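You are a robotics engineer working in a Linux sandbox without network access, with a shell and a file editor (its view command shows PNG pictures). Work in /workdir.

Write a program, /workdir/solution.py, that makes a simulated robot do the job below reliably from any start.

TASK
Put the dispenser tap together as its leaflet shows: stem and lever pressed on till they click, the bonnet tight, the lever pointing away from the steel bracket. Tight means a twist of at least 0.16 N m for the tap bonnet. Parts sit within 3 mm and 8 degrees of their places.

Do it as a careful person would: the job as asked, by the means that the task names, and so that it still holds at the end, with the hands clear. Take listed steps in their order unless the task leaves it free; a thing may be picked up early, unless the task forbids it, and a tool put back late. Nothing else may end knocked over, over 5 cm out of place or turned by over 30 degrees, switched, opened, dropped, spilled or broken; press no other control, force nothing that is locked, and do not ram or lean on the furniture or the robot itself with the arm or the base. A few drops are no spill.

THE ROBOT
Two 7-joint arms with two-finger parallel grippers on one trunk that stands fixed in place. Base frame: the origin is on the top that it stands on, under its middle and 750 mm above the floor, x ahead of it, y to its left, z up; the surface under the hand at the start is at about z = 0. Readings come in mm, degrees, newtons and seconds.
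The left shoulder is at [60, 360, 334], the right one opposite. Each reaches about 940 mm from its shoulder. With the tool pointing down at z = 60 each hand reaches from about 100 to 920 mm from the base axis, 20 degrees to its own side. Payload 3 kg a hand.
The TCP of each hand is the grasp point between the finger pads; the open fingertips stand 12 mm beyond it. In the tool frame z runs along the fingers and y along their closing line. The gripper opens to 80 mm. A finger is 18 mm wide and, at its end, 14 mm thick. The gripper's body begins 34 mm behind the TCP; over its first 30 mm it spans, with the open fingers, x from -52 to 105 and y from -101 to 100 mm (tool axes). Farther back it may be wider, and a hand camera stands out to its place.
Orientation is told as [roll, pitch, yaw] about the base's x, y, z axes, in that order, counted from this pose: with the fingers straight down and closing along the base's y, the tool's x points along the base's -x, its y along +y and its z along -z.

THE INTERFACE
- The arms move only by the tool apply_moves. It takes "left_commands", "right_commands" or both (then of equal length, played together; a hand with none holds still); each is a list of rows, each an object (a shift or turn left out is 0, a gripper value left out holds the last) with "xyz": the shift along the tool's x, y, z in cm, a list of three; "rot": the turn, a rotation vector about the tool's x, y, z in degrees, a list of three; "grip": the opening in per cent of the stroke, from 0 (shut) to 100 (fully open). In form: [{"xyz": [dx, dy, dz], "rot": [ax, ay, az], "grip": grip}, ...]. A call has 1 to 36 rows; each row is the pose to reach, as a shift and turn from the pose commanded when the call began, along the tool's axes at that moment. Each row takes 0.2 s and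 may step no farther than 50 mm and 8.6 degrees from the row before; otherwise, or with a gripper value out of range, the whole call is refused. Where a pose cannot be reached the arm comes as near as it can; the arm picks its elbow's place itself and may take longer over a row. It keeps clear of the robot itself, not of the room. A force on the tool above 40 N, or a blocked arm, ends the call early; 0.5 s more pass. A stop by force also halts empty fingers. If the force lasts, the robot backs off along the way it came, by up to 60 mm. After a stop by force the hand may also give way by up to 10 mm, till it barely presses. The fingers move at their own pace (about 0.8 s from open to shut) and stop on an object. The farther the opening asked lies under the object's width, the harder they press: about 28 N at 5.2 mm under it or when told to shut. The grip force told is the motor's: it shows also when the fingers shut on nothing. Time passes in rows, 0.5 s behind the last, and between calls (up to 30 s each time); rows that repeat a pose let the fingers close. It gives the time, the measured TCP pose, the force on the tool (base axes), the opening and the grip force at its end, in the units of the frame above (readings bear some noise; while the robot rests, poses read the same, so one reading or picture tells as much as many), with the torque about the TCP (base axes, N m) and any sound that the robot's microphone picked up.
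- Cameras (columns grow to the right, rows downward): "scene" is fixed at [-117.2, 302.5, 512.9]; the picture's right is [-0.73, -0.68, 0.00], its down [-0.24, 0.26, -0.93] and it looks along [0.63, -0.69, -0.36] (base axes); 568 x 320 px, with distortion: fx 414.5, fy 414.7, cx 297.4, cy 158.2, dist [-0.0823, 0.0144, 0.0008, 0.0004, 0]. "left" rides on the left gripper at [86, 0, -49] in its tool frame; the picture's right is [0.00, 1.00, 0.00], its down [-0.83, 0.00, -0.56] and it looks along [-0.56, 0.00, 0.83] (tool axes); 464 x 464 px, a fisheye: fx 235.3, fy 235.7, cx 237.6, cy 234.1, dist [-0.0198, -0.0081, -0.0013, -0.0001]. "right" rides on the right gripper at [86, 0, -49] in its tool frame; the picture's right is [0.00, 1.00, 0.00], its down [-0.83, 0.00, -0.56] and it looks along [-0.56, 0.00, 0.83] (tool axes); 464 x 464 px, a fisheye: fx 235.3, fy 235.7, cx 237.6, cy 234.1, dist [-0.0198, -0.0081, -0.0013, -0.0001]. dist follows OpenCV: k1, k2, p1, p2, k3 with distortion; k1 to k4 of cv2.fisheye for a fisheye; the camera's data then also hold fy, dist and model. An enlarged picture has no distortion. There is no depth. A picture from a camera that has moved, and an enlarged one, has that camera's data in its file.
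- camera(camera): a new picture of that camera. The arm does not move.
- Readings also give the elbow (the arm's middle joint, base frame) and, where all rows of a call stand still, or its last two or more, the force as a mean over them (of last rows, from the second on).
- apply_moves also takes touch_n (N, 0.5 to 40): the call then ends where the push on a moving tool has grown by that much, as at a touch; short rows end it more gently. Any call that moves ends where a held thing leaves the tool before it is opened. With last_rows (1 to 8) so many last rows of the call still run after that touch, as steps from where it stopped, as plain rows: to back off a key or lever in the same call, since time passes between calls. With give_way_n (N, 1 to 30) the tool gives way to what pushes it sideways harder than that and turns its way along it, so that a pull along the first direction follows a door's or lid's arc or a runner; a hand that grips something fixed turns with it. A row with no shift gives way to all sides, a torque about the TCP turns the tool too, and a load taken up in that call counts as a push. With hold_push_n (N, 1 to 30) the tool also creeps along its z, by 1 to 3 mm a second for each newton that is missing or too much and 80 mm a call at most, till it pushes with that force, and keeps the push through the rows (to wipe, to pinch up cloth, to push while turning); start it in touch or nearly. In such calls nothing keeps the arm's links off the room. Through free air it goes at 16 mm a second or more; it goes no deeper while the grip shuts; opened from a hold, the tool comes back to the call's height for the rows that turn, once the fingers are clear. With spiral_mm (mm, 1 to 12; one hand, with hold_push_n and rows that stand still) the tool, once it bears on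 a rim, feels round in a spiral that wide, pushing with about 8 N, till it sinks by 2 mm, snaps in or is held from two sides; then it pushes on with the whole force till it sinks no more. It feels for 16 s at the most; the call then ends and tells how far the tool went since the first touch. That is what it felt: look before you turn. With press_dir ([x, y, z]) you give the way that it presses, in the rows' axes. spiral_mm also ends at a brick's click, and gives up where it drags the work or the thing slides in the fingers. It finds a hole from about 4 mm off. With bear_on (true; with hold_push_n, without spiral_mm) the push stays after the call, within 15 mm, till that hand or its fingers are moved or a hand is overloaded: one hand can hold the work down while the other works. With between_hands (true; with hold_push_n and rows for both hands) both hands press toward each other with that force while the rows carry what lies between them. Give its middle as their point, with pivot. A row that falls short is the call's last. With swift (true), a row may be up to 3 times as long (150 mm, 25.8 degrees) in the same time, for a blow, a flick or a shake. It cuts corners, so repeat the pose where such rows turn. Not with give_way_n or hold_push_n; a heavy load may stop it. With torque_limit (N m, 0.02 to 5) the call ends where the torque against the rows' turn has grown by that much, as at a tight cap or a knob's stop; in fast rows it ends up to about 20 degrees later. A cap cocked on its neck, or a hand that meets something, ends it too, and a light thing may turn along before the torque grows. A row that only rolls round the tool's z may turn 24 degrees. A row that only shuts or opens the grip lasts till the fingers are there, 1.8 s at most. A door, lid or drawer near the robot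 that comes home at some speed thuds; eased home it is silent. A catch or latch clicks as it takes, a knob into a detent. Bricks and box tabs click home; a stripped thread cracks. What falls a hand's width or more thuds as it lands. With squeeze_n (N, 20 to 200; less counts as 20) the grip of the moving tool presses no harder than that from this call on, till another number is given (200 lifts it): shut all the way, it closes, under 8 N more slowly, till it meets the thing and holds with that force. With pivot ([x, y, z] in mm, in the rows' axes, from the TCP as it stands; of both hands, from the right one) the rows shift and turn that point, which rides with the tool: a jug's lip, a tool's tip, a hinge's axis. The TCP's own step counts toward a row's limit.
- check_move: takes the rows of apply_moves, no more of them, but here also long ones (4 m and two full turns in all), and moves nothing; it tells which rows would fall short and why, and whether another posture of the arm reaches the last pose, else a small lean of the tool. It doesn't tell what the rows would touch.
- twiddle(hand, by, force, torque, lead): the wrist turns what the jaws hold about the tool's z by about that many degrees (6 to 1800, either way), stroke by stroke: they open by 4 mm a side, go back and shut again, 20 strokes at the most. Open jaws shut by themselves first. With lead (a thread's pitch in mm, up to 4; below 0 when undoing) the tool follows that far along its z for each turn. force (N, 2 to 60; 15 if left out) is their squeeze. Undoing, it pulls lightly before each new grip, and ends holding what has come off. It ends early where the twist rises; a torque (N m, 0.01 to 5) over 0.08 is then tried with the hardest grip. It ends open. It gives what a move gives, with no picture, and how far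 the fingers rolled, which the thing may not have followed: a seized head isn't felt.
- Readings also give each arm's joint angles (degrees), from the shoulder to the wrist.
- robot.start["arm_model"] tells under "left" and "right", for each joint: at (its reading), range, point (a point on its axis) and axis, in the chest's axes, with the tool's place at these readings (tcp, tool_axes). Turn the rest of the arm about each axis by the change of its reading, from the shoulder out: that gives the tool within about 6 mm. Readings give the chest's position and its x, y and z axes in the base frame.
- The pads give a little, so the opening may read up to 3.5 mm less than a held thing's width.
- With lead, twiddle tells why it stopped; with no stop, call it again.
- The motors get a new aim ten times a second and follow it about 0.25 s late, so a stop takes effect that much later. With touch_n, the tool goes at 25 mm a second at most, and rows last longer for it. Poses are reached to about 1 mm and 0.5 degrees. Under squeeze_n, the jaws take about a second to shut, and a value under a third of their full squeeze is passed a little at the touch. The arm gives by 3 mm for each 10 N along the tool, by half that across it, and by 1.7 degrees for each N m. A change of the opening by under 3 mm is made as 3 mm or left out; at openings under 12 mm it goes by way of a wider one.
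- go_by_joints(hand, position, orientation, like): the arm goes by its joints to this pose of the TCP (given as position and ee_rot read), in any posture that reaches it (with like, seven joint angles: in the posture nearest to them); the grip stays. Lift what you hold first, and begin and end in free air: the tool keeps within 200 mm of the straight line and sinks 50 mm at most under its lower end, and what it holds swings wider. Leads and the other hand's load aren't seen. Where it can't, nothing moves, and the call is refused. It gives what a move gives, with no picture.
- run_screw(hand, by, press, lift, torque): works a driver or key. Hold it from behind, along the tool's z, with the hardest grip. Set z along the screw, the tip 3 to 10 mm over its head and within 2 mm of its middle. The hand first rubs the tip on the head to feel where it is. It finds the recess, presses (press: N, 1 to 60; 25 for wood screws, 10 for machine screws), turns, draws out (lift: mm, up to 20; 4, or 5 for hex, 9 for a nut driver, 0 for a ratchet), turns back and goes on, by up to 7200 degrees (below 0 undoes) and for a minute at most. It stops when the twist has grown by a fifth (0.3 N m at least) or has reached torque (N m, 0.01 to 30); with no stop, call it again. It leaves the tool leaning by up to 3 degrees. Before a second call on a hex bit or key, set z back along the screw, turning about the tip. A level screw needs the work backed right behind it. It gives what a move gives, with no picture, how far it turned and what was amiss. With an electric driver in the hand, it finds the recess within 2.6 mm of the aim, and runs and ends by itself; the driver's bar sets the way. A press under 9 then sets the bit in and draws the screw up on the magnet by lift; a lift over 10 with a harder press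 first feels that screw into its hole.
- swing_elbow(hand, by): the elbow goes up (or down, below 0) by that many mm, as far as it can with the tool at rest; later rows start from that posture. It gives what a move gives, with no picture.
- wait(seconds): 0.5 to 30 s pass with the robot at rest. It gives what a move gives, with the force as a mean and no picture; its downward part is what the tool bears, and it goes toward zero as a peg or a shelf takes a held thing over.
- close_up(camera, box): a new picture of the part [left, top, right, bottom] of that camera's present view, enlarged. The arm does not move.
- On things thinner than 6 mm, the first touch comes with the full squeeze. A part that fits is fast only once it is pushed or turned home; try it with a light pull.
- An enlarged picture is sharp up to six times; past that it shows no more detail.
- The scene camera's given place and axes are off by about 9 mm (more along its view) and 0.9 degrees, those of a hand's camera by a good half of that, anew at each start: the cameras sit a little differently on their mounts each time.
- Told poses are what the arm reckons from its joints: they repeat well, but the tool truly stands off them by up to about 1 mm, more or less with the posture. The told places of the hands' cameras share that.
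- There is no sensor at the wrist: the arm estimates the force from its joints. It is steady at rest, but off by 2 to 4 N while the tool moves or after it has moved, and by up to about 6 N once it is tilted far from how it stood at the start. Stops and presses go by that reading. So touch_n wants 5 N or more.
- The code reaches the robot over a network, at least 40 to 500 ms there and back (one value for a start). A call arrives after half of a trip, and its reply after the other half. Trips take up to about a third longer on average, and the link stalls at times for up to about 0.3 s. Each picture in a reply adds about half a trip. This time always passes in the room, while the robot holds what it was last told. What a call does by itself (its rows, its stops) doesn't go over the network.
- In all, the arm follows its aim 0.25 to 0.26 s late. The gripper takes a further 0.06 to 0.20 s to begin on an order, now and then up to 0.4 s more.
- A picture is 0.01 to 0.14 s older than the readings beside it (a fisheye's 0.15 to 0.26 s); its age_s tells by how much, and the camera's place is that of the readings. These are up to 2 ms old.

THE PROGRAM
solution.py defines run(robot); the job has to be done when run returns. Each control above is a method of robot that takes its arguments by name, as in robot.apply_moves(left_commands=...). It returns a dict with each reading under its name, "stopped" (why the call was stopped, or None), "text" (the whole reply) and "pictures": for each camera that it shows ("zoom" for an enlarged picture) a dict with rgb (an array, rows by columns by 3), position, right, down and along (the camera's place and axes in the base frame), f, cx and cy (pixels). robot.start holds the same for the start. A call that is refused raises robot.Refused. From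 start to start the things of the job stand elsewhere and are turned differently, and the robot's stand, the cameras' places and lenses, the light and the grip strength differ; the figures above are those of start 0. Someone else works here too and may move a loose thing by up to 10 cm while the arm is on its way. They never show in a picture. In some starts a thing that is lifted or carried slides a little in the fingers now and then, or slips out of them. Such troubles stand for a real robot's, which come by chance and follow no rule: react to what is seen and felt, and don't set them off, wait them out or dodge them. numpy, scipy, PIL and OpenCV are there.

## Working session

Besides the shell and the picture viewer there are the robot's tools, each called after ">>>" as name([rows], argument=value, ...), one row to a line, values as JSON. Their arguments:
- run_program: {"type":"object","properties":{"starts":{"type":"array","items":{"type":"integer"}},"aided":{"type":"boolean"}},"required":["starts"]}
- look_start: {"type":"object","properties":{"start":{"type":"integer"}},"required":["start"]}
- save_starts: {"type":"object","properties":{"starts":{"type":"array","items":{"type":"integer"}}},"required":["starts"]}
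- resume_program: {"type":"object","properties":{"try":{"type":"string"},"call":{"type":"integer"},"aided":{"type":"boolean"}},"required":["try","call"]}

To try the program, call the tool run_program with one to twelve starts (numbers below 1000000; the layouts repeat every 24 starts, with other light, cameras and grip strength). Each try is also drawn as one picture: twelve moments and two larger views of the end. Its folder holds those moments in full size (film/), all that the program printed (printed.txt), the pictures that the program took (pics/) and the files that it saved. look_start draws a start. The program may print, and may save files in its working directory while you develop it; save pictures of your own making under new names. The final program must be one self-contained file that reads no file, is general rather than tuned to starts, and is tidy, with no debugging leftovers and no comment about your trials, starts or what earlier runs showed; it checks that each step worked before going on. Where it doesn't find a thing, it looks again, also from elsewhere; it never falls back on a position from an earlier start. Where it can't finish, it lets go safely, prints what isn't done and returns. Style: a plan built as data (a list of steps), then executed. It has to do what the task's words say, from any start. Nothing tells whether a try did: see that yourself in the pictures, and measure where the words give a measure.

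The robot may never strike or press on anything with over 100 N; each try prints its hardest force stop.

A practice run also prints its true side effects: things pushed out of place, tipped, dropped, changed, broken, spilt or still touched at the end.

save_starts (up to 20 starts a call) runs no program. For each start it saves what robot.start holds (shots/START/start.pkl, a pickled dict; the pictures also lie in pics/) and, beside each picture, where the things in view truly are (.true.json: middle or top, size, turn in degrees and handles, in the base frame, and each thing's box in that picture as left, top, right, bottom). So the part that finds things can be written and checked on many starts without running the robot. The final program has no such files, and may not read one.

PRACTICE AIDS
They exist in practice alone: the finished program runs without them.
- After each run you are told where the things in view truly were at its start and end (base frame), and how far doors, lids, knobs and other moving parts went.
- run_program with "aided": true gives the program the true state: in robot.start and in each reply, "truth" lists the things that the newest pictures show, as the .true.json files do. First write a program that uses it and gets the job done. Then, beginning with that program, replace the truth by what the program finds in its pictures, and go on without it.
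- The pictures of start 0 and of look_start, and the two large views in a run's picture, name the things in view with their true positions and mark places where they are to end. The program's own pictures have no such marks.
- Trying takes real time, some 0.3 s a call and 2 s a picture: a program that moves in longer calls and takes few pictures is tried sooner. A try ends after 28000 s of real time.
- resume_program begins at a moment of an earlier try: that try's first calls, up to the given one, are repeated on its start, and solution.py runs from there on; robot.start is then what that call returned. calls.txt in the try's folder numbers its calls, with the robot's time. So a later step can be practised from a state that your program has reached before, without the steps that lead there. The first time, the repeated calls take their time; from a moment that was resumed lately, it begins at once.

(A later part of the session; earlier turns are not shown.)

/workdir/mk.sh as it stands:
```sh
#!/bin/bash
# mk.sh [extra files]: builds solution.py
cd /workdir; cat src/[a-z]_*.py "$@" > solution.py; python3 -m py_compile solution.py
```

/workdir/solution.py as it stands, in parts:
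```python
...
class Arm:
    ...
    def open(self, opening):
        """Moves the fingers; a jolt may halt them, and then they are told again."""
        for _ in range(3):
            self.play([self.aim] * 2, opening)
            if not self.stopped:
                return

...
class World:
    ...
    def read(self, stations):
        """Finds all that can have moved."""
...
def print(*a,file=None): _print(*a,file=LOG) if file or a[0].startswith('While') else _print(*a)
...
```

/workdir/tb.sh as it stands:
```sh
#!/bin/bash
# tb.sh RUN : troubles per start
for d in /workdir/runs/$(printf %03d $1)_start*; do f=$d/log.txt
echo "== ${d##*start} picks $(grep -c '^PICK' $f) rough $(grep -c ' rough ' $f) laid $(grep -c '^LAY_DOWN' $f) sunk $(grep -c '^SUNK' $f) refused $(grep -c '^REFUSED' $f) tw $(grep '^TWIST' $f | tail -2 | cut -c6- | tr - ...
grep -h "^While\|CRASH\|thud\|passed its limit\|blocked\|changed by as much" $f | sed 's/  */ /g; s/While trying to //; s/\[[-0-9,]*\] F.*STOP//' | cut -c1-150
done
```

>>> run_program(starts=[152,153,154,155,156,157,158,159,160,161,162,163])

```text
start 152: the program ran to its end; ended at 633 s after 430 calls; force stops 0; side effects: none; picture: runs/050_start152/film.png
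truly, at the start (base frame, mm): seal cup middle [218.0, -575.0, 10.0], turned -53.0 degrees; tap spring middle [513.0, -416.0, 6.0], turned 151.0 degrees; valve stem middle [435.0, -292.0, 6.0], turned 148.0 degrees; tap bonnet middle [294.0, -358.0, 10.0], turned 75.0 degrees; blue tap lever middle [374.0, -502.0, 20.0], turned 19.0 degrees; mill spindle middle [403.0, -95.0, 68.0], turned -90.0 degrees; spring collar middle [403.0, -41.0, 18.0], turned -90.0 degrees; mill spring middle [403.0, 13.0, 20.0], turned -90.0 degrees; grind ring middle [406.0, 67.0, 21.0], turned -90.0 degrees; tap parts board middle [348.0, -495.0, 13.0], turned -90.0 degrees; thumb nut middle [346.0, -44.0, 21.0], turned -90.0 degrees; domed nut middle [346.0, -98.0, 23.0], turned -90.0 degrees; thumb nut middle [346.0, 9.0, 21.0], turned -90.0 degrees; mill parts board middle [348.0, -15.0, 11.0], turned -90.0 degrees; cone burr middle [342.0, 65.0, 23.0], turned -90.0 degrees; crank knob middle [290.0, -70.0, 29.0], turned -90.0 degrees
truly, at the end (base frame, mm): tap spring middle [338.0, -315.0, 74.0], turned 151.0 degrees; valve stem middle [339.0, -315.0, 77.0], turned -66.0 degrees; tap bonnet middle [338.0, -315.0, 73.0], turned 58.0 degrees; blue tap lever middle [323.0, -315.0, 93.0], turned -90.0 degrees; mill spindle middle [403.0, -95.0, 68.0], turned -90.0 degrees; domed nut middle [346.0, -98.0, 23.0], turned -90.0 degrees; crank knob middle [290.0, -70.0, 29.0], turned -90.0 degrees; hand mill leaflet middle [642.0, 230.0, 133.0], turned -90.0 degrees; thumb nut middle [346.0, -44.0, 21.0], turned -90.0 degrees; spring collar middle [403.0, -41.0, 18.0], turned -90.0 degrees; mill parts board middle [348.0, -15.0, 11.0], turned -90.0 degrees; thumb nut middle [346.0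, 9.0, 21.0], turned -90.0 degrees; mill spring middle [403.0, 13.0, 20.0], turned -90.0 degrees; tap parts board middle [348.0, -495.0, 13.0], turned -90.0 degrees; mill case middle [333.0, 200.0, 69.0], turned -90.0 degrees; mill crank middle [288.0, 31.0, 25.0], turned -90.0 degrees
The tap is assembled.

start 153: the program ran to its end; ended at 617 s after 472 calls; force stops 1, the hardest at 40 N; side effects: none; picture: runs/050_start153/film.png
truly, at the start (base frame, mm): seal cup middle [447.0, -576.0, 10.0], turned -83.0 degrees; tap spring middle [268.0, -531.0, 20.0], turned -52.0 degrees; valve stem middle [458.0, -460.0, 6.0], turned 1.0 degrees; tap bonnet middle [178.0, -600.0, 10.0], turned 75.0 degrees; blue tap lever middle [321.0, -579.0, 16.0], turned 80.0 degrees; hand mill leaflet middle [642.0, 130.0, 133.0], turned -90.0 degrees; grind ring middle [406.0, -33.0, 21.0], turned -90.0 degrees; mill spring middle [403.0, -87.0, 20.0], turned -90.0 degrees; dispenser tap leaflet middle [635.0, -456.0, 133.0], turned -92.0 degrees; mill spindle middle [403.0, -195.0, 68.0], turned -90.0 degrees; spring collar middle [403.0, -141.0, 18.0], turned -90.0 degrees; cone burr middle [342.0, -35.0, 23.0], turned -90.0 degrees; mill case middle [333.0, 100.0, 69.0], turned -90.0 degrees; tap parts board middle [256.0, -581.0, 13.0], turned -73.0 degrees; thumb nut middle [346.0, -91.0, 21.0], turned -90.0 degrees; thumb nut middle [346.0, -144.0, 21.0], turned -90.0 degrees
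truly, at the end (base frame, mm): seal cup middle [339.0, -415.0, 56.0], turned 111.0 degrees; valve stem middle [339.0, -415.0, 77.0], turned -128.0 degrees; tap bonnet middle [338.0, -415.0, 73.0], turned -67.0 degrees; blue tap lever middle [323.0, -415.0, 93.0], turned -90.0 degrees; mill spindle middle [403.0, -195.0, 68.0], turned -90.0 degrees; domed nut middle [346.0, -198.0, 23.0], turned -90.0 degrees; crank knob middle [290.0, -170.0, 29.0], turned -90.0 degrees; thumb nut middle [346.0, -144.0, 21.0], turned -90.0 degrees; spring collar middle [403.0, -141.0, 18.0], turned -90.0 degrees; thumb nut middle [346.0, -91.0, 21.0], turned -90.0 degrees; mill parts board middle [348.0, -115.0, 11.0], turned -90.0 degrees; mill spring middle [403.0, -87.0, 20.0], turned -90.0 degrees; mill crank middle [288.0, -69.0, 25.0], turned -90.0 degrees; cone burr middle [342.0, -35.0, 23.0], turned -90.0 degrees; hand mill leaflet middle [642.0, 130.0, 133.0], turned -90.0 degrees; grind ring middle [406.0, -33.0, 21.0], turned -90.0 degrees
The tap is assembled.

start 154: the program ran to its end; ended at 654 s after 511 calls; force stops 0; side effects: none; picture: runs/050_start154/film.png
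truly, at the start (base frame, mm): seal cup middle [298.0, -503.0, 10.0], turned 128.0 degrees; tap spring middle [318.0, -339.0, 20.0], turned -43.0 degrees; valve stem middle [157.0, -232.0, 6.0], turned 133.0 degrees; tap bonnet middle [235.0, -441.0, 10.0], turned 28.0 degrees; blue tap lever middle [420.0, -439.0, 6.0], turned 169.0 degrees; dispenser tap leaflet middle [581.0, -241.0, 133.0], turned -82.0 degrees; mill spindle middle [403.0, 5.0, 68.0], turned -90.0 degrees; tap parts board middle [357.0, -377.0, 13.0], turned -99.0 degrees; spring collar middle [403.0, 59.0, 18.0], turned -90.0 degrees; domed nut middle [346.0, 2.0, 23.0], turned -90.0 degrees; thumb nut middle [346.0, 56.0, 21.0], turned -90.0 degrees; mill spring middle [403.0, 113.0, 20.0], turned -90.0 degrees; crank knob middle [290.0, 30.0, 29.0], turned -90.0 degrees; mill parts board middle [348.0, 85.0, 11.0], turned -90.0 degrees; thumb nut middle [346.0, 109.0, 21.0], turned -90.0 degrees
truly, at the end (base frame, mm): seal cup middle [339.0, -215.0, 56.0], turned 118.0 degrees; tap spring middle [339.0, -215.0, 74.0], turned 32.0 degrees; tap bonnet middle [338.0, -215.0, 73.0], turned 90.0 degrees; blue tap lever middle [323.0, -215.0, 93.0], turned -90.0 degrees; dispenser tap leaflet middle [581.0, -241.0, 133.0], turned -82.0 degrees; tap parts board middle [357.0, -377.0, 13.0], turned -99.0 degrees; hand mill leaflet middle [642.0, 330.0, 133.0], turned -90.0 degrees; mill spindle middle [403.0, 5.0, 68.0], turned -90.0 degrees; domed nut middle [346.0, 2.0, 23.0], turned -90.0 degrees; crank knob middle [290.0, 30.0, 29.0], turned -90.0 degrees; mill case middle [333.0, 300.0, 69.0], turned -90.0 degrees; grind ring middle [406.0, 167.0, 21.0], turned -90.0 degrees; mill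 spring middle [403.0, 113.0, 20.0], turned -90.0 degrees; thumb nut middle [346.0, 56.0, 21.0], turned -90.0 degrees; cone burr middle [342.0, 165.0, 23.0], turned -90.0 degrees; spring collar middle [403.0, 59.0, 18.0], turned -90.0 degrees
The tap is assembled.

start 155: the program ran to its end; ended at 651 s after 506 calls; force stops 0; side effects: none; picture: runs/050_start155/film.png
truly, at the start (base frame, mm): seal cup middle [241.0, -334.0, 10.0], turned -15.0 degrees; tap spring middle [223.0, -575.0, 20.0], turned -99.0 degrees; valve stem middle [462.0, -468.0, 6.0], turned -64.0 degrees; tap bonnet middle [338.0, -361.0, 12.0], turned 70.0 degrees; blue tap lever middle [455.0, -524.0, 6.0], turned 66.0 degrees; mill spindle middle [403.0, -95.0, 68.0], turned -90.0 degrees; spring collar middle [403.0, -41.0, 18.0], turned -90.0 degrees; mill spring middle [403.0, 13.0, 20.0], turned -90.0 degrees; grind ring middle [406.0, 67.0, 21.0], turned -90.0 degrees; domed nut middle [346.0, -98.0, 23.0], turned -90.0 degrees; thumb nut middle [346.0, -44.0, 21.0], turned -90.0 degrees; thumb nut middle [346.0, 9.0, 21.0], turned -90.0 degrees; mill parts board middle [348.0, -15.0, 11.0], turned -90.0 degrees; cone burr middle [342.0, 65.0, 23.0], turned -90.0 degrees; dispenser tap leaflet middle [623.0, -368.0, 133.0], turned -85.0 degrees; crank knob middle [290.0, -70.0, 29.0], turned -90.0 degrees
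truly, at the end (base frame, mm): valve stem middle [339.0, -315.0, 77.0], turned -79.0 degrees; tap bonnet middle [338.0, -315.0, 73.0], turned 72.0 degrees; blue tap lever middle [323.0, -315.0, 93.0], turned -90.0 degrees; mill spindle middle [403.0, -95.0, 68.0], turned -90.0 degrees; domed nut middle [346.0, -98.0, 23.0], turned -90.0 degrees; crank knob middle [290.0, -70.0, 29.0], turned -90.0 degrees; hand mill leaflet middle [642.0, 230.0, 133.0], turned -90.0 degrees; thumb nut middle [346.0, -44.0, 21.0], turned -90.0 degrees; spring collar middle [403.0, -41.0, 18.0], turned -90.0 degrees; mill parts board middle [348.0, -15.0, 11.0], turned -90.0 degrees; dispenser tap leaflet middle [623.0, -368.0, 133.0], turned -85.0 degrees; thumb nut middle [346.0, 9.0, 21.0], turned -90.0 degrees; mill spring middle [403.0, 13.0, 20.0], turned -90.0 degrees; mill case middle [333.0, 200.0, 69.0], turned -90.0 degrees; mill crank middle [288.0, 31.0, 25.0], turned -90.0 degrees; tap parts board middle [248.0, -503.0, 13.0], turned -65.0 degrees
The tap is assembled.

start 156: the program ran to its end; ended at 622 s after 445 calls; force stops 0; side effects: none; picture: runs/050_start156/film.png
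truly, at the start (base frame, mm): seal cup middle [405.0, -179.0, 10.0], turned -180.0 degrees; tap spring middle [231.0, -212.0, 6.0], turned 132.0 degrees; valve stem middle [490.0, -363.0, 6.0], turned -100.0 degrees; tap bonnet middle [402.0, -428.0, 19.0], turned 159.0 degrees; blue tap lever middle [262.0, -459.0, 10.0], turned 97.0 degrees; mill spindle middle [403.0, 5.0, 68.0], turned -90.0 degrees; tap parts board middle [331.0, -433.0, 13.0], turned -89.0 degrees; dispenser tap leaflet middle [636.0, -307.0, 133.0], turned -91.0 degrees; spring collar middle [403.0, 59.0, 18.0], turned -90.0 degrees; mill spring middle [403.0, 113.0, 20.0], turned -90.0 degrees; domed nut middle [346.0, 2.0, 23.0], turned -90.0 degrees; thumb nut middle [346.0, 56.0, 21.0], turned -90.0 degrees; grind ring middle [406.0, 167.0, 21.0], turned -90.0 degrees; thumb nut middle [346.0, 109.0, 21.0], turned -90.0 degrees; mill parts board middle [348.0, 85.0, 11.0], turned -90.0 degrees; crank knob middle [290.0, 30.0, 29.0], turned -90.0 degrees
truly, at the end (base frame, mm): seal cup middle [338.0, -214.0, 56.0], turned 157.0 degrees; valve stem middle [338.0, -214.0, 77.0], turned 75.0 degrees; tap bonnet middle [338.0, -215.0, 73.0], turned 13.0 degrees; blue tap lever middle [323.0, -214.0, 93.0], turned -90.0 degrees; hand mill leaflet middle [642.0, 330.0, 133.0], turned -90.0 degrees; mill spindle middle [403.0, 5.0, 68.0], turned -90.0 degrees; tap parts board middle [331.0, -433.0, 13.0], turned -89.0 degrees; dispenser tap leaflet middle [636.0, -307.0, 133.0], turned -91.0 degrees; domed nut middle [346.0, 2.0, 23.0], turned -90.0 degrees; crank knob middle [290.0, 30.0, 29.0], turned -90.0 degrees; mill case middle [333.0, 300.0, 69.0], turned -90.0 degrees; grind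 ring middle [406.0, 167.0, 21.0], turned -90.0 degrees; mill spring middle [403.0, 113.0, 20.0], turned -90.0 degrees; thumb nut middle [346.0, 56.0, 21.0], turned -90.0 degrees; cone burr middle [342.0, 165.0, 23.0], turned -90.0 degrees; spring collar middle [403.0, 59.0, 18.0], turned -90.0 degrees
The tap is assembled.

start 157: the program ran to its end; ended at 747 s after 493 calls; force stops 0; side effects: none; picture: runs/050_start157/film.png
truly, at the start (base frame, mm): seal cup middle [236.0, -264.0, 10.0], turned -133.0 degrees; tap spring middle [300.0, -515.0, 6.0], turned -139.0 degrees; valve stem middle [412.0, -242.0, 6.0], turned 175.0 degrees; tap bonnet middle [439.0, -496.0, 10.0], turned -41.0 degrees; blue tap lever middle [258.0, -411.0, 6.0], turned -116.0 degrees; tap parts board middle [348.0, -395.0, 13.0], turned -90.0 degrees; mill spindle middle [403.0, 5.0, 68.0], turned -90.0 degrees; spring collar middle [403.0, 59.0, 18.0], turned -90.0 degrees; dispenser tap leaflet middle [596.0, -290.0, 133.0], turned -94.0 degrees; domed nut middle [346.0, 2.0, 23.0], turned -90.0 degrees; mill spring middle [403.0, 113.0, 20.0], turned -90.0 degrees; thumb nut middle [346.0, 56.0, 21.0], turned -90.0 degrees; grind ring middle [406.0, 167.0, 21.0], turned -90.0 degrees; thumb nut middle [346.0, 109.0, 21.0], turned -90.0 degrees; mill parts board middle [348.0, 85.0, 11.0], turned -90.0 degrees; crank knob middle [290.0, 30.0, 29.0], turned -90.0 degrees
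truly, at the end (base frame, mm): valve stem middle [338.0, -214.0, 77.0], turned -82.0 degrees; tap bonnet middle [338.0, -215.0, 73.0], turned 26.0 degrees; blue tap lever middle [323.0, -215.0, 93.0], turned -89.0 degrees; tap parts board middle [348.0, -395.0, 13.0], turned -90.0 degrees; dispenser tap leaflet middle [596.0, -290.0, 133.0], turned -94.0 degrees; hand mill leaflet middle [642.0, 330.0, 133.0], turned -90.0 degrees; mill spindle middle [403.0, 5.0, 68.0], turned -90.0 degrees; domed nut middle [346.0, 2.0, 23.0], turned -90.0 degrees; crank knob middle [290.0, 30.0, 29.0], turned -90.0 degrees; mill case middle [333.0, 300.0, 69.0], turned -90.0 degrees; grind ring middle [406.0, 167.0, 21.0], turned -90.0 degrees; mill spring middle [403.0, 113.0, 20.0], turned -90.0 degrees; thumb nut middle [346.0, 56.0, 21.0], turned -90.0 degrees; cone burr middle [342.0, 165.0, 23.0], turned -90.0 degrees; spring collar middle [403.0, 59.0, 18.0], turned -90.0 degrees; thumb nut middle [346.0, 109.0, 21.0], turned -90.0 degrees
The tap is assembled.

start 158: the program ran to its end; ended at 701 s after 481 calls; force stops 0; side effects: none; picture: runs/050_start158/film.png
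truly, at the start (base frame, mm): seal cup middle [372.0, -508.0, 10.0], turned -160.0 degrees; tap spring middle [263.0, -251.0, 6.0], turned 86.0 degrees; valve stem middle [252.0, -431.0, 6.0], turned -59.0 degrees; tap bonnet middle [242.0, -340.0, 10.0], turned 165.0 degrees; blue tap lever middle [448.0, -470.0, 6.0], turned 165.0 degrees; mill spindle middle [403.0, 5.0, 68.0], turned -90.0 degrees; tap parts board middle [371.0, -384.0, 13.0], turned -84.0 degrees; domed nut middle [346.0, 2.0, 23.0], turned -90.0 degrees; dispenser tap leaflet middle [610.0, -320.0, 133.0], turned -90.0 degrees; spring collar middle [403.0, 59.0, 18.0], turned -90.0 degrees; thumb nut middle [346.0, 56.0, 21.0], turned -90.0 degrees; crank knob middle [290.0, 30.0, 29.0], turned -90.0 degrees; mill spring middle [403.0, 113.0, 20.0], turned -90.0 degrees; thumb nut middle [346.0, 109.0, 21.0], turned -90.0 degrees; mill parts board middle [348.0, 85.0, 11.0], turned -90.0 degrees; grind ring middle [406.0, 167.0, 21.0], turned -90.0 degrees
truly, at the end (base frame, mm): seal cup middle [339.0, -215.0, 56.0], turned -59.0 degrees; tap spring middle [339.0, -214.0, 74.0], turned 168.0 degrees; valve stem middle [339.0, -215.0, 77.0], turned -56.0 degrees; tap bonnet middle [338.0, -215.0, 73.0], turned -64.0 degrees; blue tap lever middle [323.0, -215.0, 93.0], turned -90.0 degrees; tap parts board middle [371.0, -384.0, 13.0], turned -84.0 degrees; hand mill leaflet middle [642.0, 330.0, 133.0], turned -90.0 degrees; dispenser tap leaflet middle [610.0, -320.0, 133.0], turned -90.0 degrees; mill spindle middle [403.0, 5.0, 68.0], turned -90.0 degrees; domed nut middle [346.0, 2.0, 23.0], turned -90.0 degrees; crank knob middle [290.0, 30.0, 29.0], turned -90.0 degrees;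 mill case middle [333.0, 300.0, 69.0], turned -90.0 degrees; grind ring middle [406.0, 167.0, 21.0], turned -90.0 degrees; mill spring middle [403.0, 113.0, 20.0], turned -90.0 degrees; thumb nut middle [346.0, 56.0, 21.0], turned -90.0 degrees; cone burr middle [342.0, 165.0, 23.0], turned -90.0 degrees
The tap is assembled.

start 159: the program ran to its end; ended at 603 s after 517 calls; force stops 0; side effects: none; picture: runs/050_start159/film.png
truly, at the start (base frame, mm): seal cup middle [417.0, -382.0, 10.0], turned 98.0 degrees; tap spring middle [452.0, -232.0, 6.0], turned 79.0 degrees; valve stem middle [448.0, -270.0, 6.0], turned -126.0 degrees; tap bonnet middle [389.0, -504.0, 10.0], turned 6.0 degrees; blue tap lever middle [228.0, -359.0, 20.0], turned 47.0 degrees; mill spindle middle [403.0, 5.0, 68.0], turned -90.0 degrees; dispenser tap leaflet middle [629.0, -257.0, 133.0], turned -88.0 degrees; tap parts board middle [254.0, -369.0, 13.0], turned -115.0 degrees; domed nut middle [346.0, 2.0, 23.0], turned -90.0 degrees; spring collar middle [403.0, 59.0, 18.0], turned -90.0 degrees; thumb nut middle [346.0, 56.0, 21.0], turned -90.0 degrees; crank knob middle [290.0, 30.0, 29.0], turned -90.0 degrees; mill spring middle [403.0, 113.0, 20.0], turned -90.0 degrees; thumb nut middle [346.0, 109.0, 21.0], turned -90.0 degrees; mill parts board middle [348.0, 85.0, 11.0], turned -90.0 degrees; grind ring middle [406.0, 167.0, 21.0], turned -90.0 degrees
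truly, at the end (base frame, mm): seal cup middle [338.0, -214.0, 56.0], turned 137.0 degrees; tap spring middle [338.0, -216.0, 74.0], turned 132.0 degrees; valve stem middle [338.0, -214.0, 77.0], turned -101.0 degrees; tap bonnet middle [338.0, -215.0, 73.0], turned -5.0 degrees; blue tap lever middle [323.0, -214.0, 93.0], turned -90.0 degrees; tap parts board middle [254.0, -369.0, 13.0], turned -115.0 degrees; hand mill leaflet middle [642.0, 330.0, 133.0], turned -90.0 degrees; mill spindle middle [403.0, 5.0, 68.0], turned -90.0 degrees; dispenser tap leaflet middle [629.0, -257.0, 133.0], turned -88.0 degrees; domed nut middle [346.0, 2.0, 23.0], turned -90.0 degrees; crank knob middle [290.0, 30.0, 29.0], turned -90.0 degrees; mill case middle [333.0, 300.0, 69.0], turned -90.0 degrees; grind ring middle [406.0, 167.0, 21.0], turned -90.0 degrees; mill spring middle [403.0, 113.0, 20.0], turned -90.0 degrees; thumb nut middle [346.0, 56.0, 21.0], turned -90.0 degrees; cone burr middle [342.0, 165.0, 23.0], turned -90.0 degrees
The tap is assembled.

start 160: the program ran to its end; ended at 540 s after 433 calls; force stops 0; side effects: none; picture: runs/050_start160/film.png
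truly, at the start (base frame, mm): seal cup middle [279.0, -174.0, 10.0], turned 60.0 degrees; tap spring middle [449.0, -449.0, 6.0], turned 170.0 degrees; valve stem middle [401.0, -292.0, 6.0], turned -19.0 degrees; tap bonnet middle [209.0, -291.0, 24.0], turned -17.0 degrees; blue tap lever middle [442.0, -391.0, 6.0], turned -46.0 degrees; tap parts board middle [254.0, -356.0, 13.0], turned -82.0 degrees; mill spindle middle [403.0, 5.0, 68.0], turned -90.0 degrees; dispenser tap leaflet middle [616.0, -295.0, 133.0], turned -87.0 degrees; spring collar middle [403.0, 59.0, 18.0], turned -90.0 degrees; domed nut middle [346.0, 2.0, 23.0], turned -90.0 degrees; mill spring middle [403.0, 113.0, 20.0], turned -90.0 degrees; thumb nut middle [346.0, 56.0, 21.0], turned -90.0 degrees; thumb nut middle [346.0, 109.0, 21.0], turned -90.0 degrees; mill parts board middle [348.0, 85.0, 11.0], turned -90.0 degrees; grind ring middle [406.0, 167.0, 21.0], turned -90.0 degrees; crank knob middle [290.0, 30.0, 29.0], turned -90.0 degrees
truly, at the end (base frame, mm): seal cup middle [339.0, -215.0, 56.0], turned 22.0 degrees; tap spring middle [338.0, -215.0, 74.0], turned -86.0 degrees; valve stem middle [338.0, -215.0, 77.0], turned -98.0 degrees; tap bonnet middle [338.0, -215.0, 73.0], turned 110.0 degrees; blue tap lever middle [323.0, -215.0, 93.0], turned -90.0 degrees; tap parts board middle [254.0, -356.0, 13.0], turned -82.0 degrees; hand mill leaflet middle [642.0, 330.0, 133.0], turned -90.0 degrees; dispenser tap leaflet middle [616.0, -295.0, 133.0], turned -87.0 degrees; mill spindle middle [403.0, 5.0, 68.0], turned -90.0 degrees; domed nut middle [346.0, 2.0, 23.0], turned -90.0 degrees; crank knob middle [290.0, 30.0, 29.0], turned -90.0 degrees; mill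 case middle [333.0, 300.0, 69.0], turned -90.0 degrees; grind ring middle [406.0, 167.0, 21.0], turned -90.0 degrees; mill spring middle [403.0, 113.0, 20.0], turned -90.0 degrees; thumb nut middle [346.0, 56.0, 21.0], turned -90.0 degrees; cone burr middle [342.0, 165.0, 23.0], turned -90.0 degrees
The tap is assembled.

start 161: the program ran to its end; ended at 578 s after 451 calls; force stops 0; side effects: none; picture: runs/050_start161/film.png
truly, at the start (base frame, mm): seal cup middle [376.0, -460.0, 10.0], turned 117.0 degrees; tap spring middle [477.0, -285.0, 6.0], turned 28.0 degrees; valve stem middle [341.0, -501.0, 6.0], turned 27.0 degrees; tap bonnet middle [339.0, -337.0, 10.0], turned -163.0 degrees; blue tap lever middle [293.0, -436.0, 10.0], turned 169.0 degrees; dispenser tap leaflet middle [621.0, -243.0, 133.0], turned -89.0 degrees; mill spindle middle [403.0, 5.0, 68.0], turned -90.0 degrees; spring collar middle [403.0, 59.0, 18.0], turned -90.0 degrees; domed nut middle [346.0, 2.0, 23.0], turned -90.0 degrees; mill spring middle [403.0, 113.0, 20.0], turned -90.0 degrees; thumb nut middle [346.0, 56.0, 21.0], turned -90.0 degrees; tap parts board middle [253.0, -354.0, 13.0], turned -61.0 degrees; mill parts board middle [348.0, 85.0, 11.0], turned -90.0 degrees; thumb nut middle [346.0, 109.0, 21.0], turned -90.0 degrees; crank knob middle [290.0, 30.0, 29.0], turned -90.0 degrees; grind ring middle [406.0, 167.0, 21.0], turned -90.0 degrees
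truly, at the end (base frame, mm): seal cup middle [338.0, -215.0, 56.0], turned 92.0 degrees; tap spring middle [338.0, -215.0, 74.0], turned 96.0 degrees; valve stem middle [338.0, -215.0, 77.0], turned -53.0 degrees; tap bonnet middle [338.0, -215.0, 73.0], turned -178.0 degrees; blue tap lever middle [322.0, -215.0, 93.0], turned -90.0 degrees; tap parts board middle [253.0, -354.0, 13.0], turned -61.0 degrees; hand mill leaflet middle [642.0, 330.0, 133.0], turned -90.0 degrees; dispenser tap leaflet middle [621.0, -243.0, 133.0], turned -89.0 degrees; mill spindle middle [403.0, 5.0, 68.0], turned -90.0 degrees; domed nut middle [346.0, 2.0, 23.0], turned -90.0 degrees; crank knob middle [290.0, 30.0, 29.0], turned -90.0 degrees; mill case middle [333.0, 300.0, 69.0], turned -90.0 degrees; grind ring middle [406.0, 167.0, 21.0], turned -90.0 degrees; mill spring middle [403.0, 113.0, 20.0], turned -90.0 degrees; thumb nut middle [346.0, 56.0, 21.0], turned -90.0 degrees; cone burr middle [342.0, 165.0, 23.0], turned -90.0 degrees
The tap is assembled.

start 162: the program ran to its end; ended at 855 s after 525 calls; force stops 0; side effects: none; picture: runs/050_start162/film.png
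truly, at the start (base frame, mm): seal cup middle [416.0, -250.0, 10.0], turned 121.0 degrees; tap spring middle [452.0, -306.0, 6.0], turned 17.0 degrees; valve stem middle [502.0, -493.0, 6.0], turned -42.0 degrees; tap bonnet middle [455.0, -356.0, 10.0], turned 55.0 degrees; blue tap lever middle [394.0, -483.0, 10.0], turned -169.0 degrees; dispenser tap leaflet middle [601.0, -229.0, 133.0], turned -88.0 degrees; mill spindle middle [403.0, 5.0, 68.0], turned -90.0 degrees; tap parts board middle [348.0, -395.0, 13.0], turned -90.0 degrees; spring collar middle [403.0, 59.0, 18.0], turned -90.0 degrees; domed nut middle [346.0, 2.0, 23.0], turned -90.0 degrees; mill spring middle [403.0, 113.0, 20.0], turned -90.0 degrees; thumb nut middle [346.0, 56.0, 21.0], turned -90.0 degrees; grind ring middle [406.0, 167.0, 21.0], turned -90.0 degrees; thumb nut middle [346.0, 109.0, 21.0], turned -90.0 degrees; mill parts board middle [348.0, 85.0, 11.0], turned -90.0 degrees; crank knob middle [290.0, 30.0, 29.0], turned -90.0 degrees
truly, at the end (base frame, mm): seal cup middle [338.0, -214.0, 56.0], turned -67.0 degrees; tap spring middle [338.0, -215.0, 74.0], turned 32.0 degrees; valve stem middle [338.0, -214.0, 77.0], turned 136.0 degrees; tap bonnet middle [338.0, -215.0, 73.0], turned 93.0 degrees; blue tap lever middle [322.0, -214.0, 93.0], turned -90.0 degrees; tap parts board middle [348.0, -395.0, 13.0], turned -90.0 degrees; dispenser tap leaflet middle [601.0, -229.0, 133.0], turned -88.0 degrees; hand mill leaflet middle [642.0, 330.0, 133.0], turned -90.0 degrees; mill spindle middle [403.0, 5.0, 68.0], turned -90.0 degrees; domed nut middle [346.0, 2.0, 23.0], turned -90.0 degrees; crank knob middle [290.0, 30.0, 29.0], turned -90.0 degrees; mill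 case middle [333.0, 300.0, 69.0], turned -90.0 degrees; grind ring middle [406.0, 167.0, 21.0], turned -90.0 degrees; mill spring middle [403.0, 113.0, 20.0], turned -90.0 degrees; thumb nut middle [346.0, 56.0, 21.0], turned -90.0 degrees; cone burr middle [342.0, 165.0, 23.0], turned -90.0 degrees
The tap is assembled.

start 163: the program ran to its end; ended at 683 s after 487 calls; force stops 0; side effects: none; picture: runs/050_start163/film.png
truly, at the start (base frame, mm): seal cup middle [223.0, -265.0, 10.0], turned 140.0 degrees; tap spring middle [361.0, -506.0, 20.0], turned -78.0 degrees; valve stem middle [217.0, -522.0, 6.0], turned -17.0 degrees; tap bonnet middle [420.0, -424.0, 10.0], turned -34.0 degrees; blue tap lever middle [256.0, -604.0, 6.0], turned 140.0 degrees; dispenser tap leaflet middle [567.0, -390.0, 133.0], turned -91.0 degrees; tap parts board middle [310.0, -490.0, 13.0], turned -88.0 degrees; hand mill leaflet middle [592.0, 230.0, 133.0], turned -90.0 degrees; mill spindle middle [353.0, -95.0, 68.0], turned -90.0 degrees; spring collar middle [353.0, -41.0, 18.0], turned -90.0 degrees; mill spring middle [353.0, 13.0, 20.0], turned -90.0 degrees; grind ring middle [356.0, 67.0, 21.0], turned -90.0 degrees; thumb nut middle [296.0, -44.0, 21.0], turned -90.0 degrees; domed nut middle [296.0, -98.0, 23.0], turned -90.0 degrees; mill parts board middle [298.0, -15.0, 11.0], turned -90.0 degrees
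truly, at the end (base frame, mm): tap bonnet middle [288.0, -315.0, 73.0], turned 124.0 degrees; blue tap lever middle [273.0, -315.0, 93.0], turned -90.0 degrees; mill spindle middle [353.0, -95.0, 68.0], turned -90.0 degrees; domed nut middle [296.0, -98.0, 23.0], turned -90.0 degrees; hand mill leaflet middle [592.0, 230.0, 133.0], turned -90.0 degrees; crank knob middle [240.0, -70.0, 29.0], turned -90.0 degrees; dispenser tap leaflet middle [567.0, -390.0, 133.0], turned -91.0 degrees; thumb nut middle [296.0, -44.0, 21.0], turned -90.0 degrees; spring collar middle [353.0, -41.0, 18.0], turned -90.0 degrees; mill parts board middle [298.0, -15.0, 11.0], turned -90.0 degrees; thumb nut middle [296.0, 9.0, 21.0], turned -90.0 degrees; mill spring middle [353.0, 13.0, 20.0], turned -90.0 degrees; tap parts board middle [309.0, -484.0, 13.0], turned -91.0 degrees; mill crank middle [238.0, 31.0, 25.0], turned -90.0 degrees; mill case middle [283.0, 200.0, 69.0], turned -90.0 degrees; ring burr middle [373.0, 355.0, 9.0], turned -90.0 degrees
The tap is assembled.
```

```bash
cd /workdir; ./tb.sh 50
```

```text
== 152 picks 5 rough 0 laid 0 sunk 7 refused 4 tw  0.32 -0.07 END call 426 cpu 56
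== 153 picks 6 rough 0 laid 1 sunk 7 refused 2 tw  0.40 -0.10 END call 470 cpu 101
#97 t132 ap 3 tou=7 [ 437.1 -583.6 14.2]  stopped in row 3 : the force on the tool passed its limit at 40 N (the 
== 154 picks 7 rough 0 laid 1 sunk 7 refused 1 tw  0.60 0.18 END call 510 cpu 64
put the bonnet on the body: the bonnet is not where it was
== 155 picks 7 rough 0 laid 1 sunk 7 refused 1 tw  0.36 -0.00 END call 505 cpu 136
put the seal cup into the body: the seal cup is not where it was
#204 t270 ap 3 tou=7 [ 224.8 -572.5 29.2]  stopped in row 3 : the force on the tool changed by as much as was ask 
#205 t271 ap 2 tou=7 [ 224.8 -572.5 29.2]  stopped in row 2 : the force on the tool changed by as much as was ask 
== 156 picks 7 rough 0 laid 1 sunk 7 refused 1 tw  0.22 0.01 END call 444 cpu 96
put the spring over the stem: the spring is not where it was
== 157 picks 7 rough 2 laid 2 sunk 8 refused 1 tw  0.50 0.06 END call 492 cpu 145
#102 t171 ap 3 tou=7 [ 220.8 -130.4 17.2]  stopped in row 3 : the force on the tool changed by as much as was ask 
== 158 picks 7 rough 1 laid 1 sunk 7 refused 0 tw  0.74 0.12 END call 481 cpu 89
put the seal cup into the body: the seal cup is not where it was
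put the lever on the stem, pointing away from the bracket: the lever is not in the fingers
== 159 picks 6 rough 0 laid 0 sunk 7 refused 1 tw  0.32 0.02 END call 516 cpu 57
put the seal cup into the body: the seal cup is not where it was
== 160 picks 5 rough 0 laid 0 sunk 7 refused 0 tw  0.53 0.06 END call 433 cpu 52
== 161 picks 7 rough 0 laid 0 sunk 8 refused 0 tw  0.36 -0.09 END call 451 cpu 54
== 162 picks 8 rough 1 laid 2 sunk 9 refused 1 tw  0.53 0.12 END call 524 cpu 136
put the seal cup into the body: the seal cup is not where it was
#138 t240 go [ 459.2 -476. 138.4]  stopped : the held thing left the tool; the commanded pose is now the heard: thud
put the stem into the seal cup: the stem is not in the fingers
== 163 picks 7 rough 0 laid 1 sunk 7 refused 2 tw  0.28 0.04 END call 485 cpu 96
#124 t189 go [ 337.4 -259.9 164.3]  stopped : the held thing left the tool; the commanded pose is now the heard: thud
put the stem into the seal cup: the stem is not in the fingers
```

```bash
cd /workdir && awk '/^STEP screw/,/^STEP put the lever/' runs/050_start156/log.txt | cut -c1-150 | tail -62; echo; grep -n -B12 -A6 "passed its limit" runs/050_start153/log.txt | cut -c1-200
```

```text
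#337 t480 ap 10 tor=0.2 [ 338.  -214.8   79.5]  F [-0.9  0.   2.1] 0.01 op 35.2 27   
#338 t482 ap 2  [ 337.9 -214.8   79.5]  F [-0.8  0.   2.3] 0.02 op 46.2 0   
#339 t484 ap 6  [ 338.5 -215.4   79.7]  F [ 0.2 -0.3  3.4] 0.06 op 46.2 0   
#340 t485 ap 2  [ 338.4 -215.1   79.7]  F [0.1 0.7 3.3] 0.05 op 34.7 26   
#341 t487 ap 10 tor=0.2 [ 337.7 -215.    79.6]  F [-2.3 -0.9  3. ] 0.02 op 34.7 27   
#342 t489 ap 2  [ 338.3 -214.4   79.5]  F [-1.6 -0.7  2.9] 0.02 op 45.8 0   
#343 t490 ap 6  [ 338.1 -215.1   79.3]  F [-2.9  0.3  2.7] 0.02 op 45.8 0   
#344 t492 ap 2  [ 338.1 -215.1   79.3]  F [-2.9  0.2  2.7] 0.02 op 35.0 27   
#345 t495 ap 10 tor=0.2 [ 337.8 -215.1   78.8]  F [-2.9 -2.4  3.7] 0.05 op 35.0 26   
#346 t497 ap 2  [ 337.8 -215.1   78.8]  F [-2.8 -2.   3.7] 0.1 op 46.1 0   
#347 t498 ap 6  [ 338.2 -215.2   78.9]  F [-1.3 -0.4  2.3] 0.2 op 46.1 0   
#348 t500 ap 2  [ 338.2 -215.1   78.9]  F [-0.9 -0.4  2.5] 0.21 op 35.0 27   
#349 t502 ap 10 tor=0.2 [ 338.  -215.2   78.5] [0,21,35,141,151,-24,19] F [-2.  -1.2  2.4] -0.06 op 35.0 27  STOP stopped in row 10 : the torque grew 
#350 t503 ap 2  [ 338.  -215.2   78.5]  F [-1.8 -1.5  2.7] 0.4 op 35.0 28   
#351 t504 ap 2  [ 337.7 -215.3   78.5]  F [-2.3 -2.   3.3] 0.36 op 35.0 28   
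#352 t505 ap 2  [ 337.3 -215.1   78.4]  F [-4.9 -2.4  3. ] 0.31 op 35.0 27   
#353 t506 ap 2  [ 337.3 -215.    78.4]  F [-4.  -2.2  2.7] 0.29 op 34.7 27   
#354 t508 ap 2  [ 337.7 -214.8   78.4]  F [-1.5 -0.9  2.5] 0.29 op 34.7 26   
#355 t508 ap 2  [ 338.1 -214.6   78.5]  F [ 2.1 -0.4  1.1] 0.52 op 34.7 27   
#356 t510 ap 2  [ 338.3 -214.6   78.5]  F [ 0.5 -2.   2.9] 0.52 op 34.7 27   
#357 t511 ap 2  [ 338.2 -214.6   78.5]  F [-1.8 -0.6  3.4] 0.46 op 35.0 27   
TWIST 0.40
#358 t512 ap 2  [ 338.2 -214.7   78.4]  F [-1.2  0.2  2.5] 0.04 op 46.1 0   
#359 t513 ap 2  [ 337.7 -215.    78.3]  F [-2.   0.7  2.4] -0.03 op 46.1 0   
#360 t514 ap 2  [ 337.8 -215.    78.2]  F [-0.3  0.1  2.8] -0.06 op 46.1 0   
#361 t515 ap 2  [ 337.9 -214.9   78.3]  F [0.2 0.3 2.5] -0.01 op 46.1 0   
#362 t516 ap 2  [ 338.  -214.8   78.3]  F [-1.  -0.3  2.8] -0.06 op 46.1 0   
#363 t517 ap 2  [ 337.9 -214.6   78.2]  F [-1.7 -0.4  2. ] -0.02 op 46.1 0   
#364 t518 ap 2  [ 338.1 -214.7   78.2]  F [-2.4 -0.4  1.5] -0.01 op 46.1 0   
#365 t519 ap 2  [ 337.6 -215.3   78.3]  F [-1.3  0.6  1.9] -0.07 op 46.1 0   
#366 t520 ap 2  [ 337.8 -215.3   78.3]  F [-1.1  0.1  2.2] -0.05 op 46.1 0   
TWIST -0.04
#367 t522 ap 6  [ 338.  -214.9   78.2]  F [-1.2  0.5  4.1] 0.0 op 46.1 0   
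#368 t524 ap 2  [ 337.9 -215.    78.2]  F [-1.  -0.2  3.9] 0.08 op 34.9 27   
#369 t524 ap 10 tor=0.2 [ 338.4 -215.4   78.4] [-20,28,59,145,127,-30,-54] F [ 0.2 -2.7  1. ] -0.23 op 35.0 27  STOP stopped in row 2 : the torque gre
#370 t526 ap 2  [ 338.3 -215.4   78.3]  F [ 0.5 -3.1  1.4] 0.19 op 35.0 28   
#371 t527 ap 2  [ 338.1 -215.2   78.3]  F [ 0.4 -3.   2.5] 0.26 op 35.0 27   
#372 t528 ap 2  [ 338.1 -215.3   78.3]  F [ 0.6 -1.8  2. ] 0.26 op 35.0 28   
#373 t529 ap 2  [ 338.6 -215.4   78.6]  F [ 2.  -2.3  2.5] 0.25 op 35.0 27   
#374 t530 ap 2  [ 338.1 -214.6   78.5]  F [-1.   0.   2.6] 0.16 op 35.0 28   
#375 t531 ap 2  [ 337.8 -214.2   78.5]  F [-2.1  1.8  1.9] 0.15 op 34.9 27   
#376 t532 ap 2  [ 337.4 -214.1   78.4]  F [-3.4  2.1  3.8] 0.2 op 34.7 26   
#377 t533 ap 2  [ 337.5 -214.1   78.5]  F [-3.5  1.1  4. ] 0.32 op 34.7 26   
TWIST 0.22
#378 t534 ap 2  [ 338.3 -214.7   78.4]  F [-1.2  0.   3. ] -0.01 op 45.8 0   
#379 t535 ap 2  [ 338.5 -214.7   78.4]  F [-1.9  0.4  3.7] -0.03 op 45.8 0   
#380 t536 ap 2  [ 337.9 -215.    78.4]  F [-2.4 -0.4  2.8] -0.02 op 45.8 0   
#381 t537 ap 2  [ 337.9 -214.9   78.4]  F [-2.5 -0.2  2.1] -0.03 op 45.8 0   
#382 t538 ap 2  [ 338.  -214.8   78.4]  F [-2.7 -1.4  3.6] 0.01 op 45.8 0   
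#383 t539 ap 2  [ 338.  -214.8   78.4]  F [ 0.1 -0.7  3.7] 0.04 op 45.8 0   
#384 t540 ap 2  [ 338.2 -214.7   78.4]  F [ 0.7 -0.4  3.8] 0.05 op 45.8 0   
#385 t541 ap 2  [ 338.2 -214.6   78.5]  F [-1.7 -0.7  3.4] 0.01 op 45.8 0   
#386 t542 ap 2  [ 338.4 -214.6   78.5]  F [-1.4 -2.3  2.6] -0.01 op 45.8 0   
TWIST 0.01
#387 t545 ap 10  [ 338.3 -214.3  128.2]  F [-0.5  0.3  1.9] 0.09 op 45.8 0   
#388 t546 ap 2  [ 338.3 -214.3  128.1]  F [-0.5  0.3  1.9] 0.09 op 59.7 0   
#389 t548 go   [ 332.3 -226.6  119.1] [6,9,38,150,139,-25,-79] F [-1.3 -0.8  1. ] 0.03 op 59.7 0  dev 1  
#390 t549 go   [ 341.4 -214.8  133.1] [31,3,10,150,149,-19,-111] F [-0.9 -2.4  1.8] 0.14 op 59.7 0  dev 3  
#391 t550 ap 2  [ 341.4 -214.9  133.1]  F [-0.9 -2.4  2.1] 0.14 op 59.7 0   
  tap [ 337.5 -214.9    0.2] by [-0.6 -0.1  0.2] sight [ 0.7 -0.  -0.7]
  o29 INTAP bonnet [ 0.  0. 63.] tilt 0.0 yaw 178.8 sup 0.92 
STEP put the lever on the stem, pointing away from the bracket call 392 cpu 90

80-#87 t117 ap 9  [ 468.5 -448.6   56.7]  F [ 1.8 -1.7  0.7] -0.14 op 5.5 45   
81-LAYPLAN stem mid [ 445.  -579.4    7.4] tilt 98.4 az -150 yaw 30.0 up [-0.99, -0.0, -0.15] rest 0 lean 14 pitch -85 firm True False
82-LAY_DOWN call 87
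83-#88 t119 go   [ 434.9 -430.9  131.9] [88,28,-89,153,38,40,-70] F [2.2 0.6 2.2] -0.26 op 5.5 45  dev 2  
84-#89 t121 go   [ 440.2 -480.8   97.6] [63,26,-72,151,49,35,-27] F [2.  0.8 1.3] -0.04 op 5.5 45  dev 2  
85-#90 t123 go   [ 441.  -530.9   71.6] [40,26,-57,147,62,32,16] F [ 0.1 -0.7  1.8] -0.01 op 5.5 45  dev 0  
86-#91 t124 go   [ 437.8 -583.1   58.1] [15,23,-40,144,73,26,59] F [ 3.1 -0.8  0.8] -0.15 op 5.5 45  dev 1  
87-#92 t126 ap 2  [ 437.7 -583.    58. ]  F [ 3.1 -0.7  0.9] -0.17 op 5.5 45   
88-  o9 held stem mid [ 445.3 -578.6   51.1] tilt 98.5 az -150 yaw 28.7 sup 0.87 point [-0.5  0.   8.1] moved [ 0.4 -0.1 -0.2] [-0.   0.1  0. ] 
89-#94 t128 ap 4  [ 437.4 -583.6   36.6]  F [1.1 0.7 0. ] 0.01 op 5.5 45   
90-#95 t129 ap 5 tou=7 [ 437.4 -583.3   24.7]  F [2.2 0.6 0.7] 0.1 op 5.5 45   
91-#96 t131 ap 4 tou=7 [ 438.1 -583.7   18.3]  F [ 2.9 -0.3  0.4] 0.07 op 5.5 45   
92:#97 t132 ap 3 tou=7 [ 437.1 -583.6   14.2] [10,31,-34,140,84,27,50] F [1.9 0.3 1.5] 0.0 op 5.5 45  STOP stopped in row 3 : the force on the tool passed its limit at 40 N (the 
93-#98 t133 ap 2 tou=7 [ 437.1 -583.5   14.2]  F [1.8 0.2 1.4] -0.01 op 5.5 45   
94-LET_GO call 98
95-#99 t134 ap 2  [ 437.4 -583.7   14.2]  F [0.9 1.  3.8] -0.01 op 16.4 0   
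96-#100 t137 ap 9  [ 437.4 -583.1   58.5]  F [ 2.1 -0.4 -0.1] -0.08 op 16.4 0   
97-PICK stem cost 4 point [ 0.  0. 27.] w 7  pitch 90 lean 8 goal [ 437.4 -583.4   14.2] open 17.0 q [-74.  22.  35. 149. -24.  11. -48.] 1s
98-#101 t138 ap 2  [ 437.5 -583.    58.4]  F [ 2.1 -0.4 -0.1] -0.07 op 16.4 0   
```

```bash
cd /workdir && ./mk.sh && cp solution.py final_b.py && md5sum solution.py && awk 'length>120{print FILENAME": "FNR": "length}' solution.py; wc solution.py; python3 -m pyflakes solution.py 2>&1 | head; grep -nE "open\(['\"]|pickle|truth|TODO|debug|trial|start [0-9]|layout" solution.py; sed -n 1,40p solution.py
```

```text
97d2d8d1586730c58cf4112ac425d802  solution.py
  2240  14195 112847 solution.py
python3.13: No module named pyflakes
463:        trials = [stepped(0.01 * e) for e in np.eye(count)]
476:            slopes.append(np.stack([((carry(place(*t), own) - points) * pull).sum(1) * 100 for t in trials], 1))
1302:        def misses(trial):
1303:            return sum(np.linalg.norm((trial[1] - other)[:2]) < 20 for other in self.missed[part])
"""Assembles the dispenser tap: seal cup, stem, spring, bonnet, lever.

Lengths are mm, angles degrees, poses 4x4 matrices in the robot's base frame.
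"""
import functools
import itertools

import cv2
import numpy as np
from scipy import ndimage
from scipy.spatial import ConvexHull
from scipy.spatial.transform import Rotation

X, Y, Z = np.eye(3)


class Failed(Exception):
    """A step did not work out."""


def first(items):
    return items[0]


def last(items):
    return items[-1]


# ---------------------------------------------------------------- geometry

def unit(v):
    v = np.asarray(v, float)
    return v / np.maximum(np.linalg.norm(v, axis=-1, keepdims=True), 1e-12)


def turn(vector):
    return Rotation.from_rotvec(np.asarray(vector, float), degrees=True).as_matrix()


def turn_of(matrix):
```

```bash
cd /workdir && grep -n "trial" src/*.py; python3 - <<'E'
import ast,re,collections
s=open('/workdir/solution.py').read(); t=ast.parse(s)
words=collections.Counter(re.findall(r'[A-Za-z_][A-Za-z_0-9]*',s))
for n in ast.walk(t):
    if isinstance(n,(ast.FunctionDef,ast.ClassDef)) and words[n.name]<2 and not n.name.startswith('__'): print('unused def',n.name)
    if isinstance(n,ast.Name) and isinstance(n.ctx,ast.Store) and words[n.id]<2: print('unused name',n.id,n.lineno)
    if isinstance(n,ast.Attribute) and isinstance(n.ctx,ast.Store) and words[n.attr]<2: print('unused attr',n.attr,n.lineno)
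    if isinstance(n,ast.FunctionDef):
        names=collections.Counter(x.id for x in ast.walk(n) if isinstance(x,ast.Name) and isinstance(x.ctx,ast.Load))
        for x in ast.walk(n):
            if isinstance(x,ast.Name) and isinstance(x.ctx,ast.Store) and not names[x.id] and x.id!='_': print('local unused',n.name,x.id,x.lineno)
        for a in n.args.args:
            if not names[a.arg] and a.arg!='self': print('arg unused',n.name,a.arg)
E
```

```text
src/c_vision.py:108:        trials = [stepped(0.01 * e) for e in np.eye(count)]
src/c_vision.py:121:            slopes.append(np.stack([((carry(place(*t), own) - points) * pull).sum(1) * 100 for t in trials], 1))
src/i_survey.py:400:        def misses(trial):
src/i_survey.py:401:            return sum(np.linalg.norm((trial[1] - other)[:2]) < 20 for other in self.missed[part])
unused def run
```

```bash
cd /workdir && grep -nE '#' solution.py | cut -c1-150
```

```text
29:# ---------------------------------------------------------------- geometry
190:# ---------------------------------------------------------------- the things of the job
208:# The tap's frame: origin on the table under the bore, x toward the bracket's upright.
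218:# What the body hides of a part that sits in its bore.
224:# The leaflet's frame: origin in the middle of its front foot, x toward its back.
228:# The kit next to this one, from the near right corner of its board: that board with its parts, its leaflet, the rest.
358:# ---------------------------------------------------------------- fitting shapes to pictures
360:# The hand camera's nominal pose in the tool's frame: x right, y down, z along the view.
552:# ---------------------------------------------------------------- the right arm's kinematics
637:# ---------------------------------------------------------------- keeping clear
654:# Where the left hand waits, and the room that its arm then takes.
657:# The arm's foot, with the room that the robot keeps from it.
661:# Balls that cover the arm's links: link, centre in the link's frame, radius.
666:# Rods that the hand and wrist must miss: link, two ends in the link's frame, radius, balls they may touch.
739:# ---------------------------------------------------------------- moving the arm
836:# ---------------------------------------------------------------- the hand's camera
905:# ---------------------------------------------------------------- surveying the table
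907:# Where the camera stands, what it looks at, and how it is turned.
913:# Maps of the table have one cell to the millimetre, rows along x and columns along y.
1321:# ---------------------------------------------------------------- planning grips and ways
1324:# Costs: of laying a part down for a new grip, of a plan good enough to look no further, of a rough grip and of a roll.
1326:# How far the hand pitches, either way, to roll a part over as it lays it down.
1762:# ---------------------------------------------------------------- looking, picking and placing
1764:# Anything may lie on the table, so the hand travels above this.
1766:# Where to try for a hole that was missed: along the camera's line of sight, and across it.
1782:    # -- getting about
1851:    # -- looking
1976:    # -- handling the parts
2206:# ---------------------------------------------------------------- the job
```

```bash
cd /workdir && sed -i 's/trials = \[stepped/probes = [stepped/; s/for t in trials\]/for t in probes]/' src/c_vision.py && sed -i 's/def misses(trial):/def misses(match):/; s/(trial\[1\] - other)/(match[1] - other)/' src/i_survey.py && grep -n "probes" src/*.py && sed -n 392,416p src/i_survey.py && ./mk.sh && cp solution.py final_b.py && md5sum solution.py
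```

```text
src/c_vision.py:108:        probes = [stepped(0.01 * e) for e in np.eye(count)]
src/c_vision.py:121:            slopes.append(np.stack([((carry(place(*t), own) - points) * pull).sum(1) * 100 for t in probes], 1))
            frame = None if part in self.seated else self.find(part, stations)
            if frame is not None:
                self.places[part] = frame
                for station in stations:
                    station.block(part.bulk, frame, 4)

    def find(self, part, stations):
        """The part's pose, or None. Places where a close look has missed it are tried last."""
        def misses(match):
            return sum(np.linalg.norm((match[1] - other)[:2]) < 20 for other in self.missed[part])

        cue = blend([s.cue(part) for s in stations], [s.open for s in stations])
        cue = cv2.GaussianBlur(cue, (0, 0), part.radius / 2)
        eye = np.mean([s.wide.eye for s in stations], axis=0)
        places = [place + (eye - place) * (np.mean(self.levels(place)) + 9) / eye[2]
                  for place in peaks(cue, 4, int(part.radius) + 8, max(0.6 * cue.max(), 0.05))]
        for usual, place in sorted(itertools.product((True, False), places), key=misses):
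            views = [s.best_tile(place) for s in stations]
            for view in views:
                view.blockers[1:] = self.blockers()
            frame, support = (locate_resting(part, views, place, self.levels(place), part.rests[0]) if usual
                              else locate_any(part, views, place, self.levels(place)))
            if support > part.sure - (0 if usual else 0.15):
                return frame
        return None
0d381397eeb8247c27098ede03234296  solution.py
```

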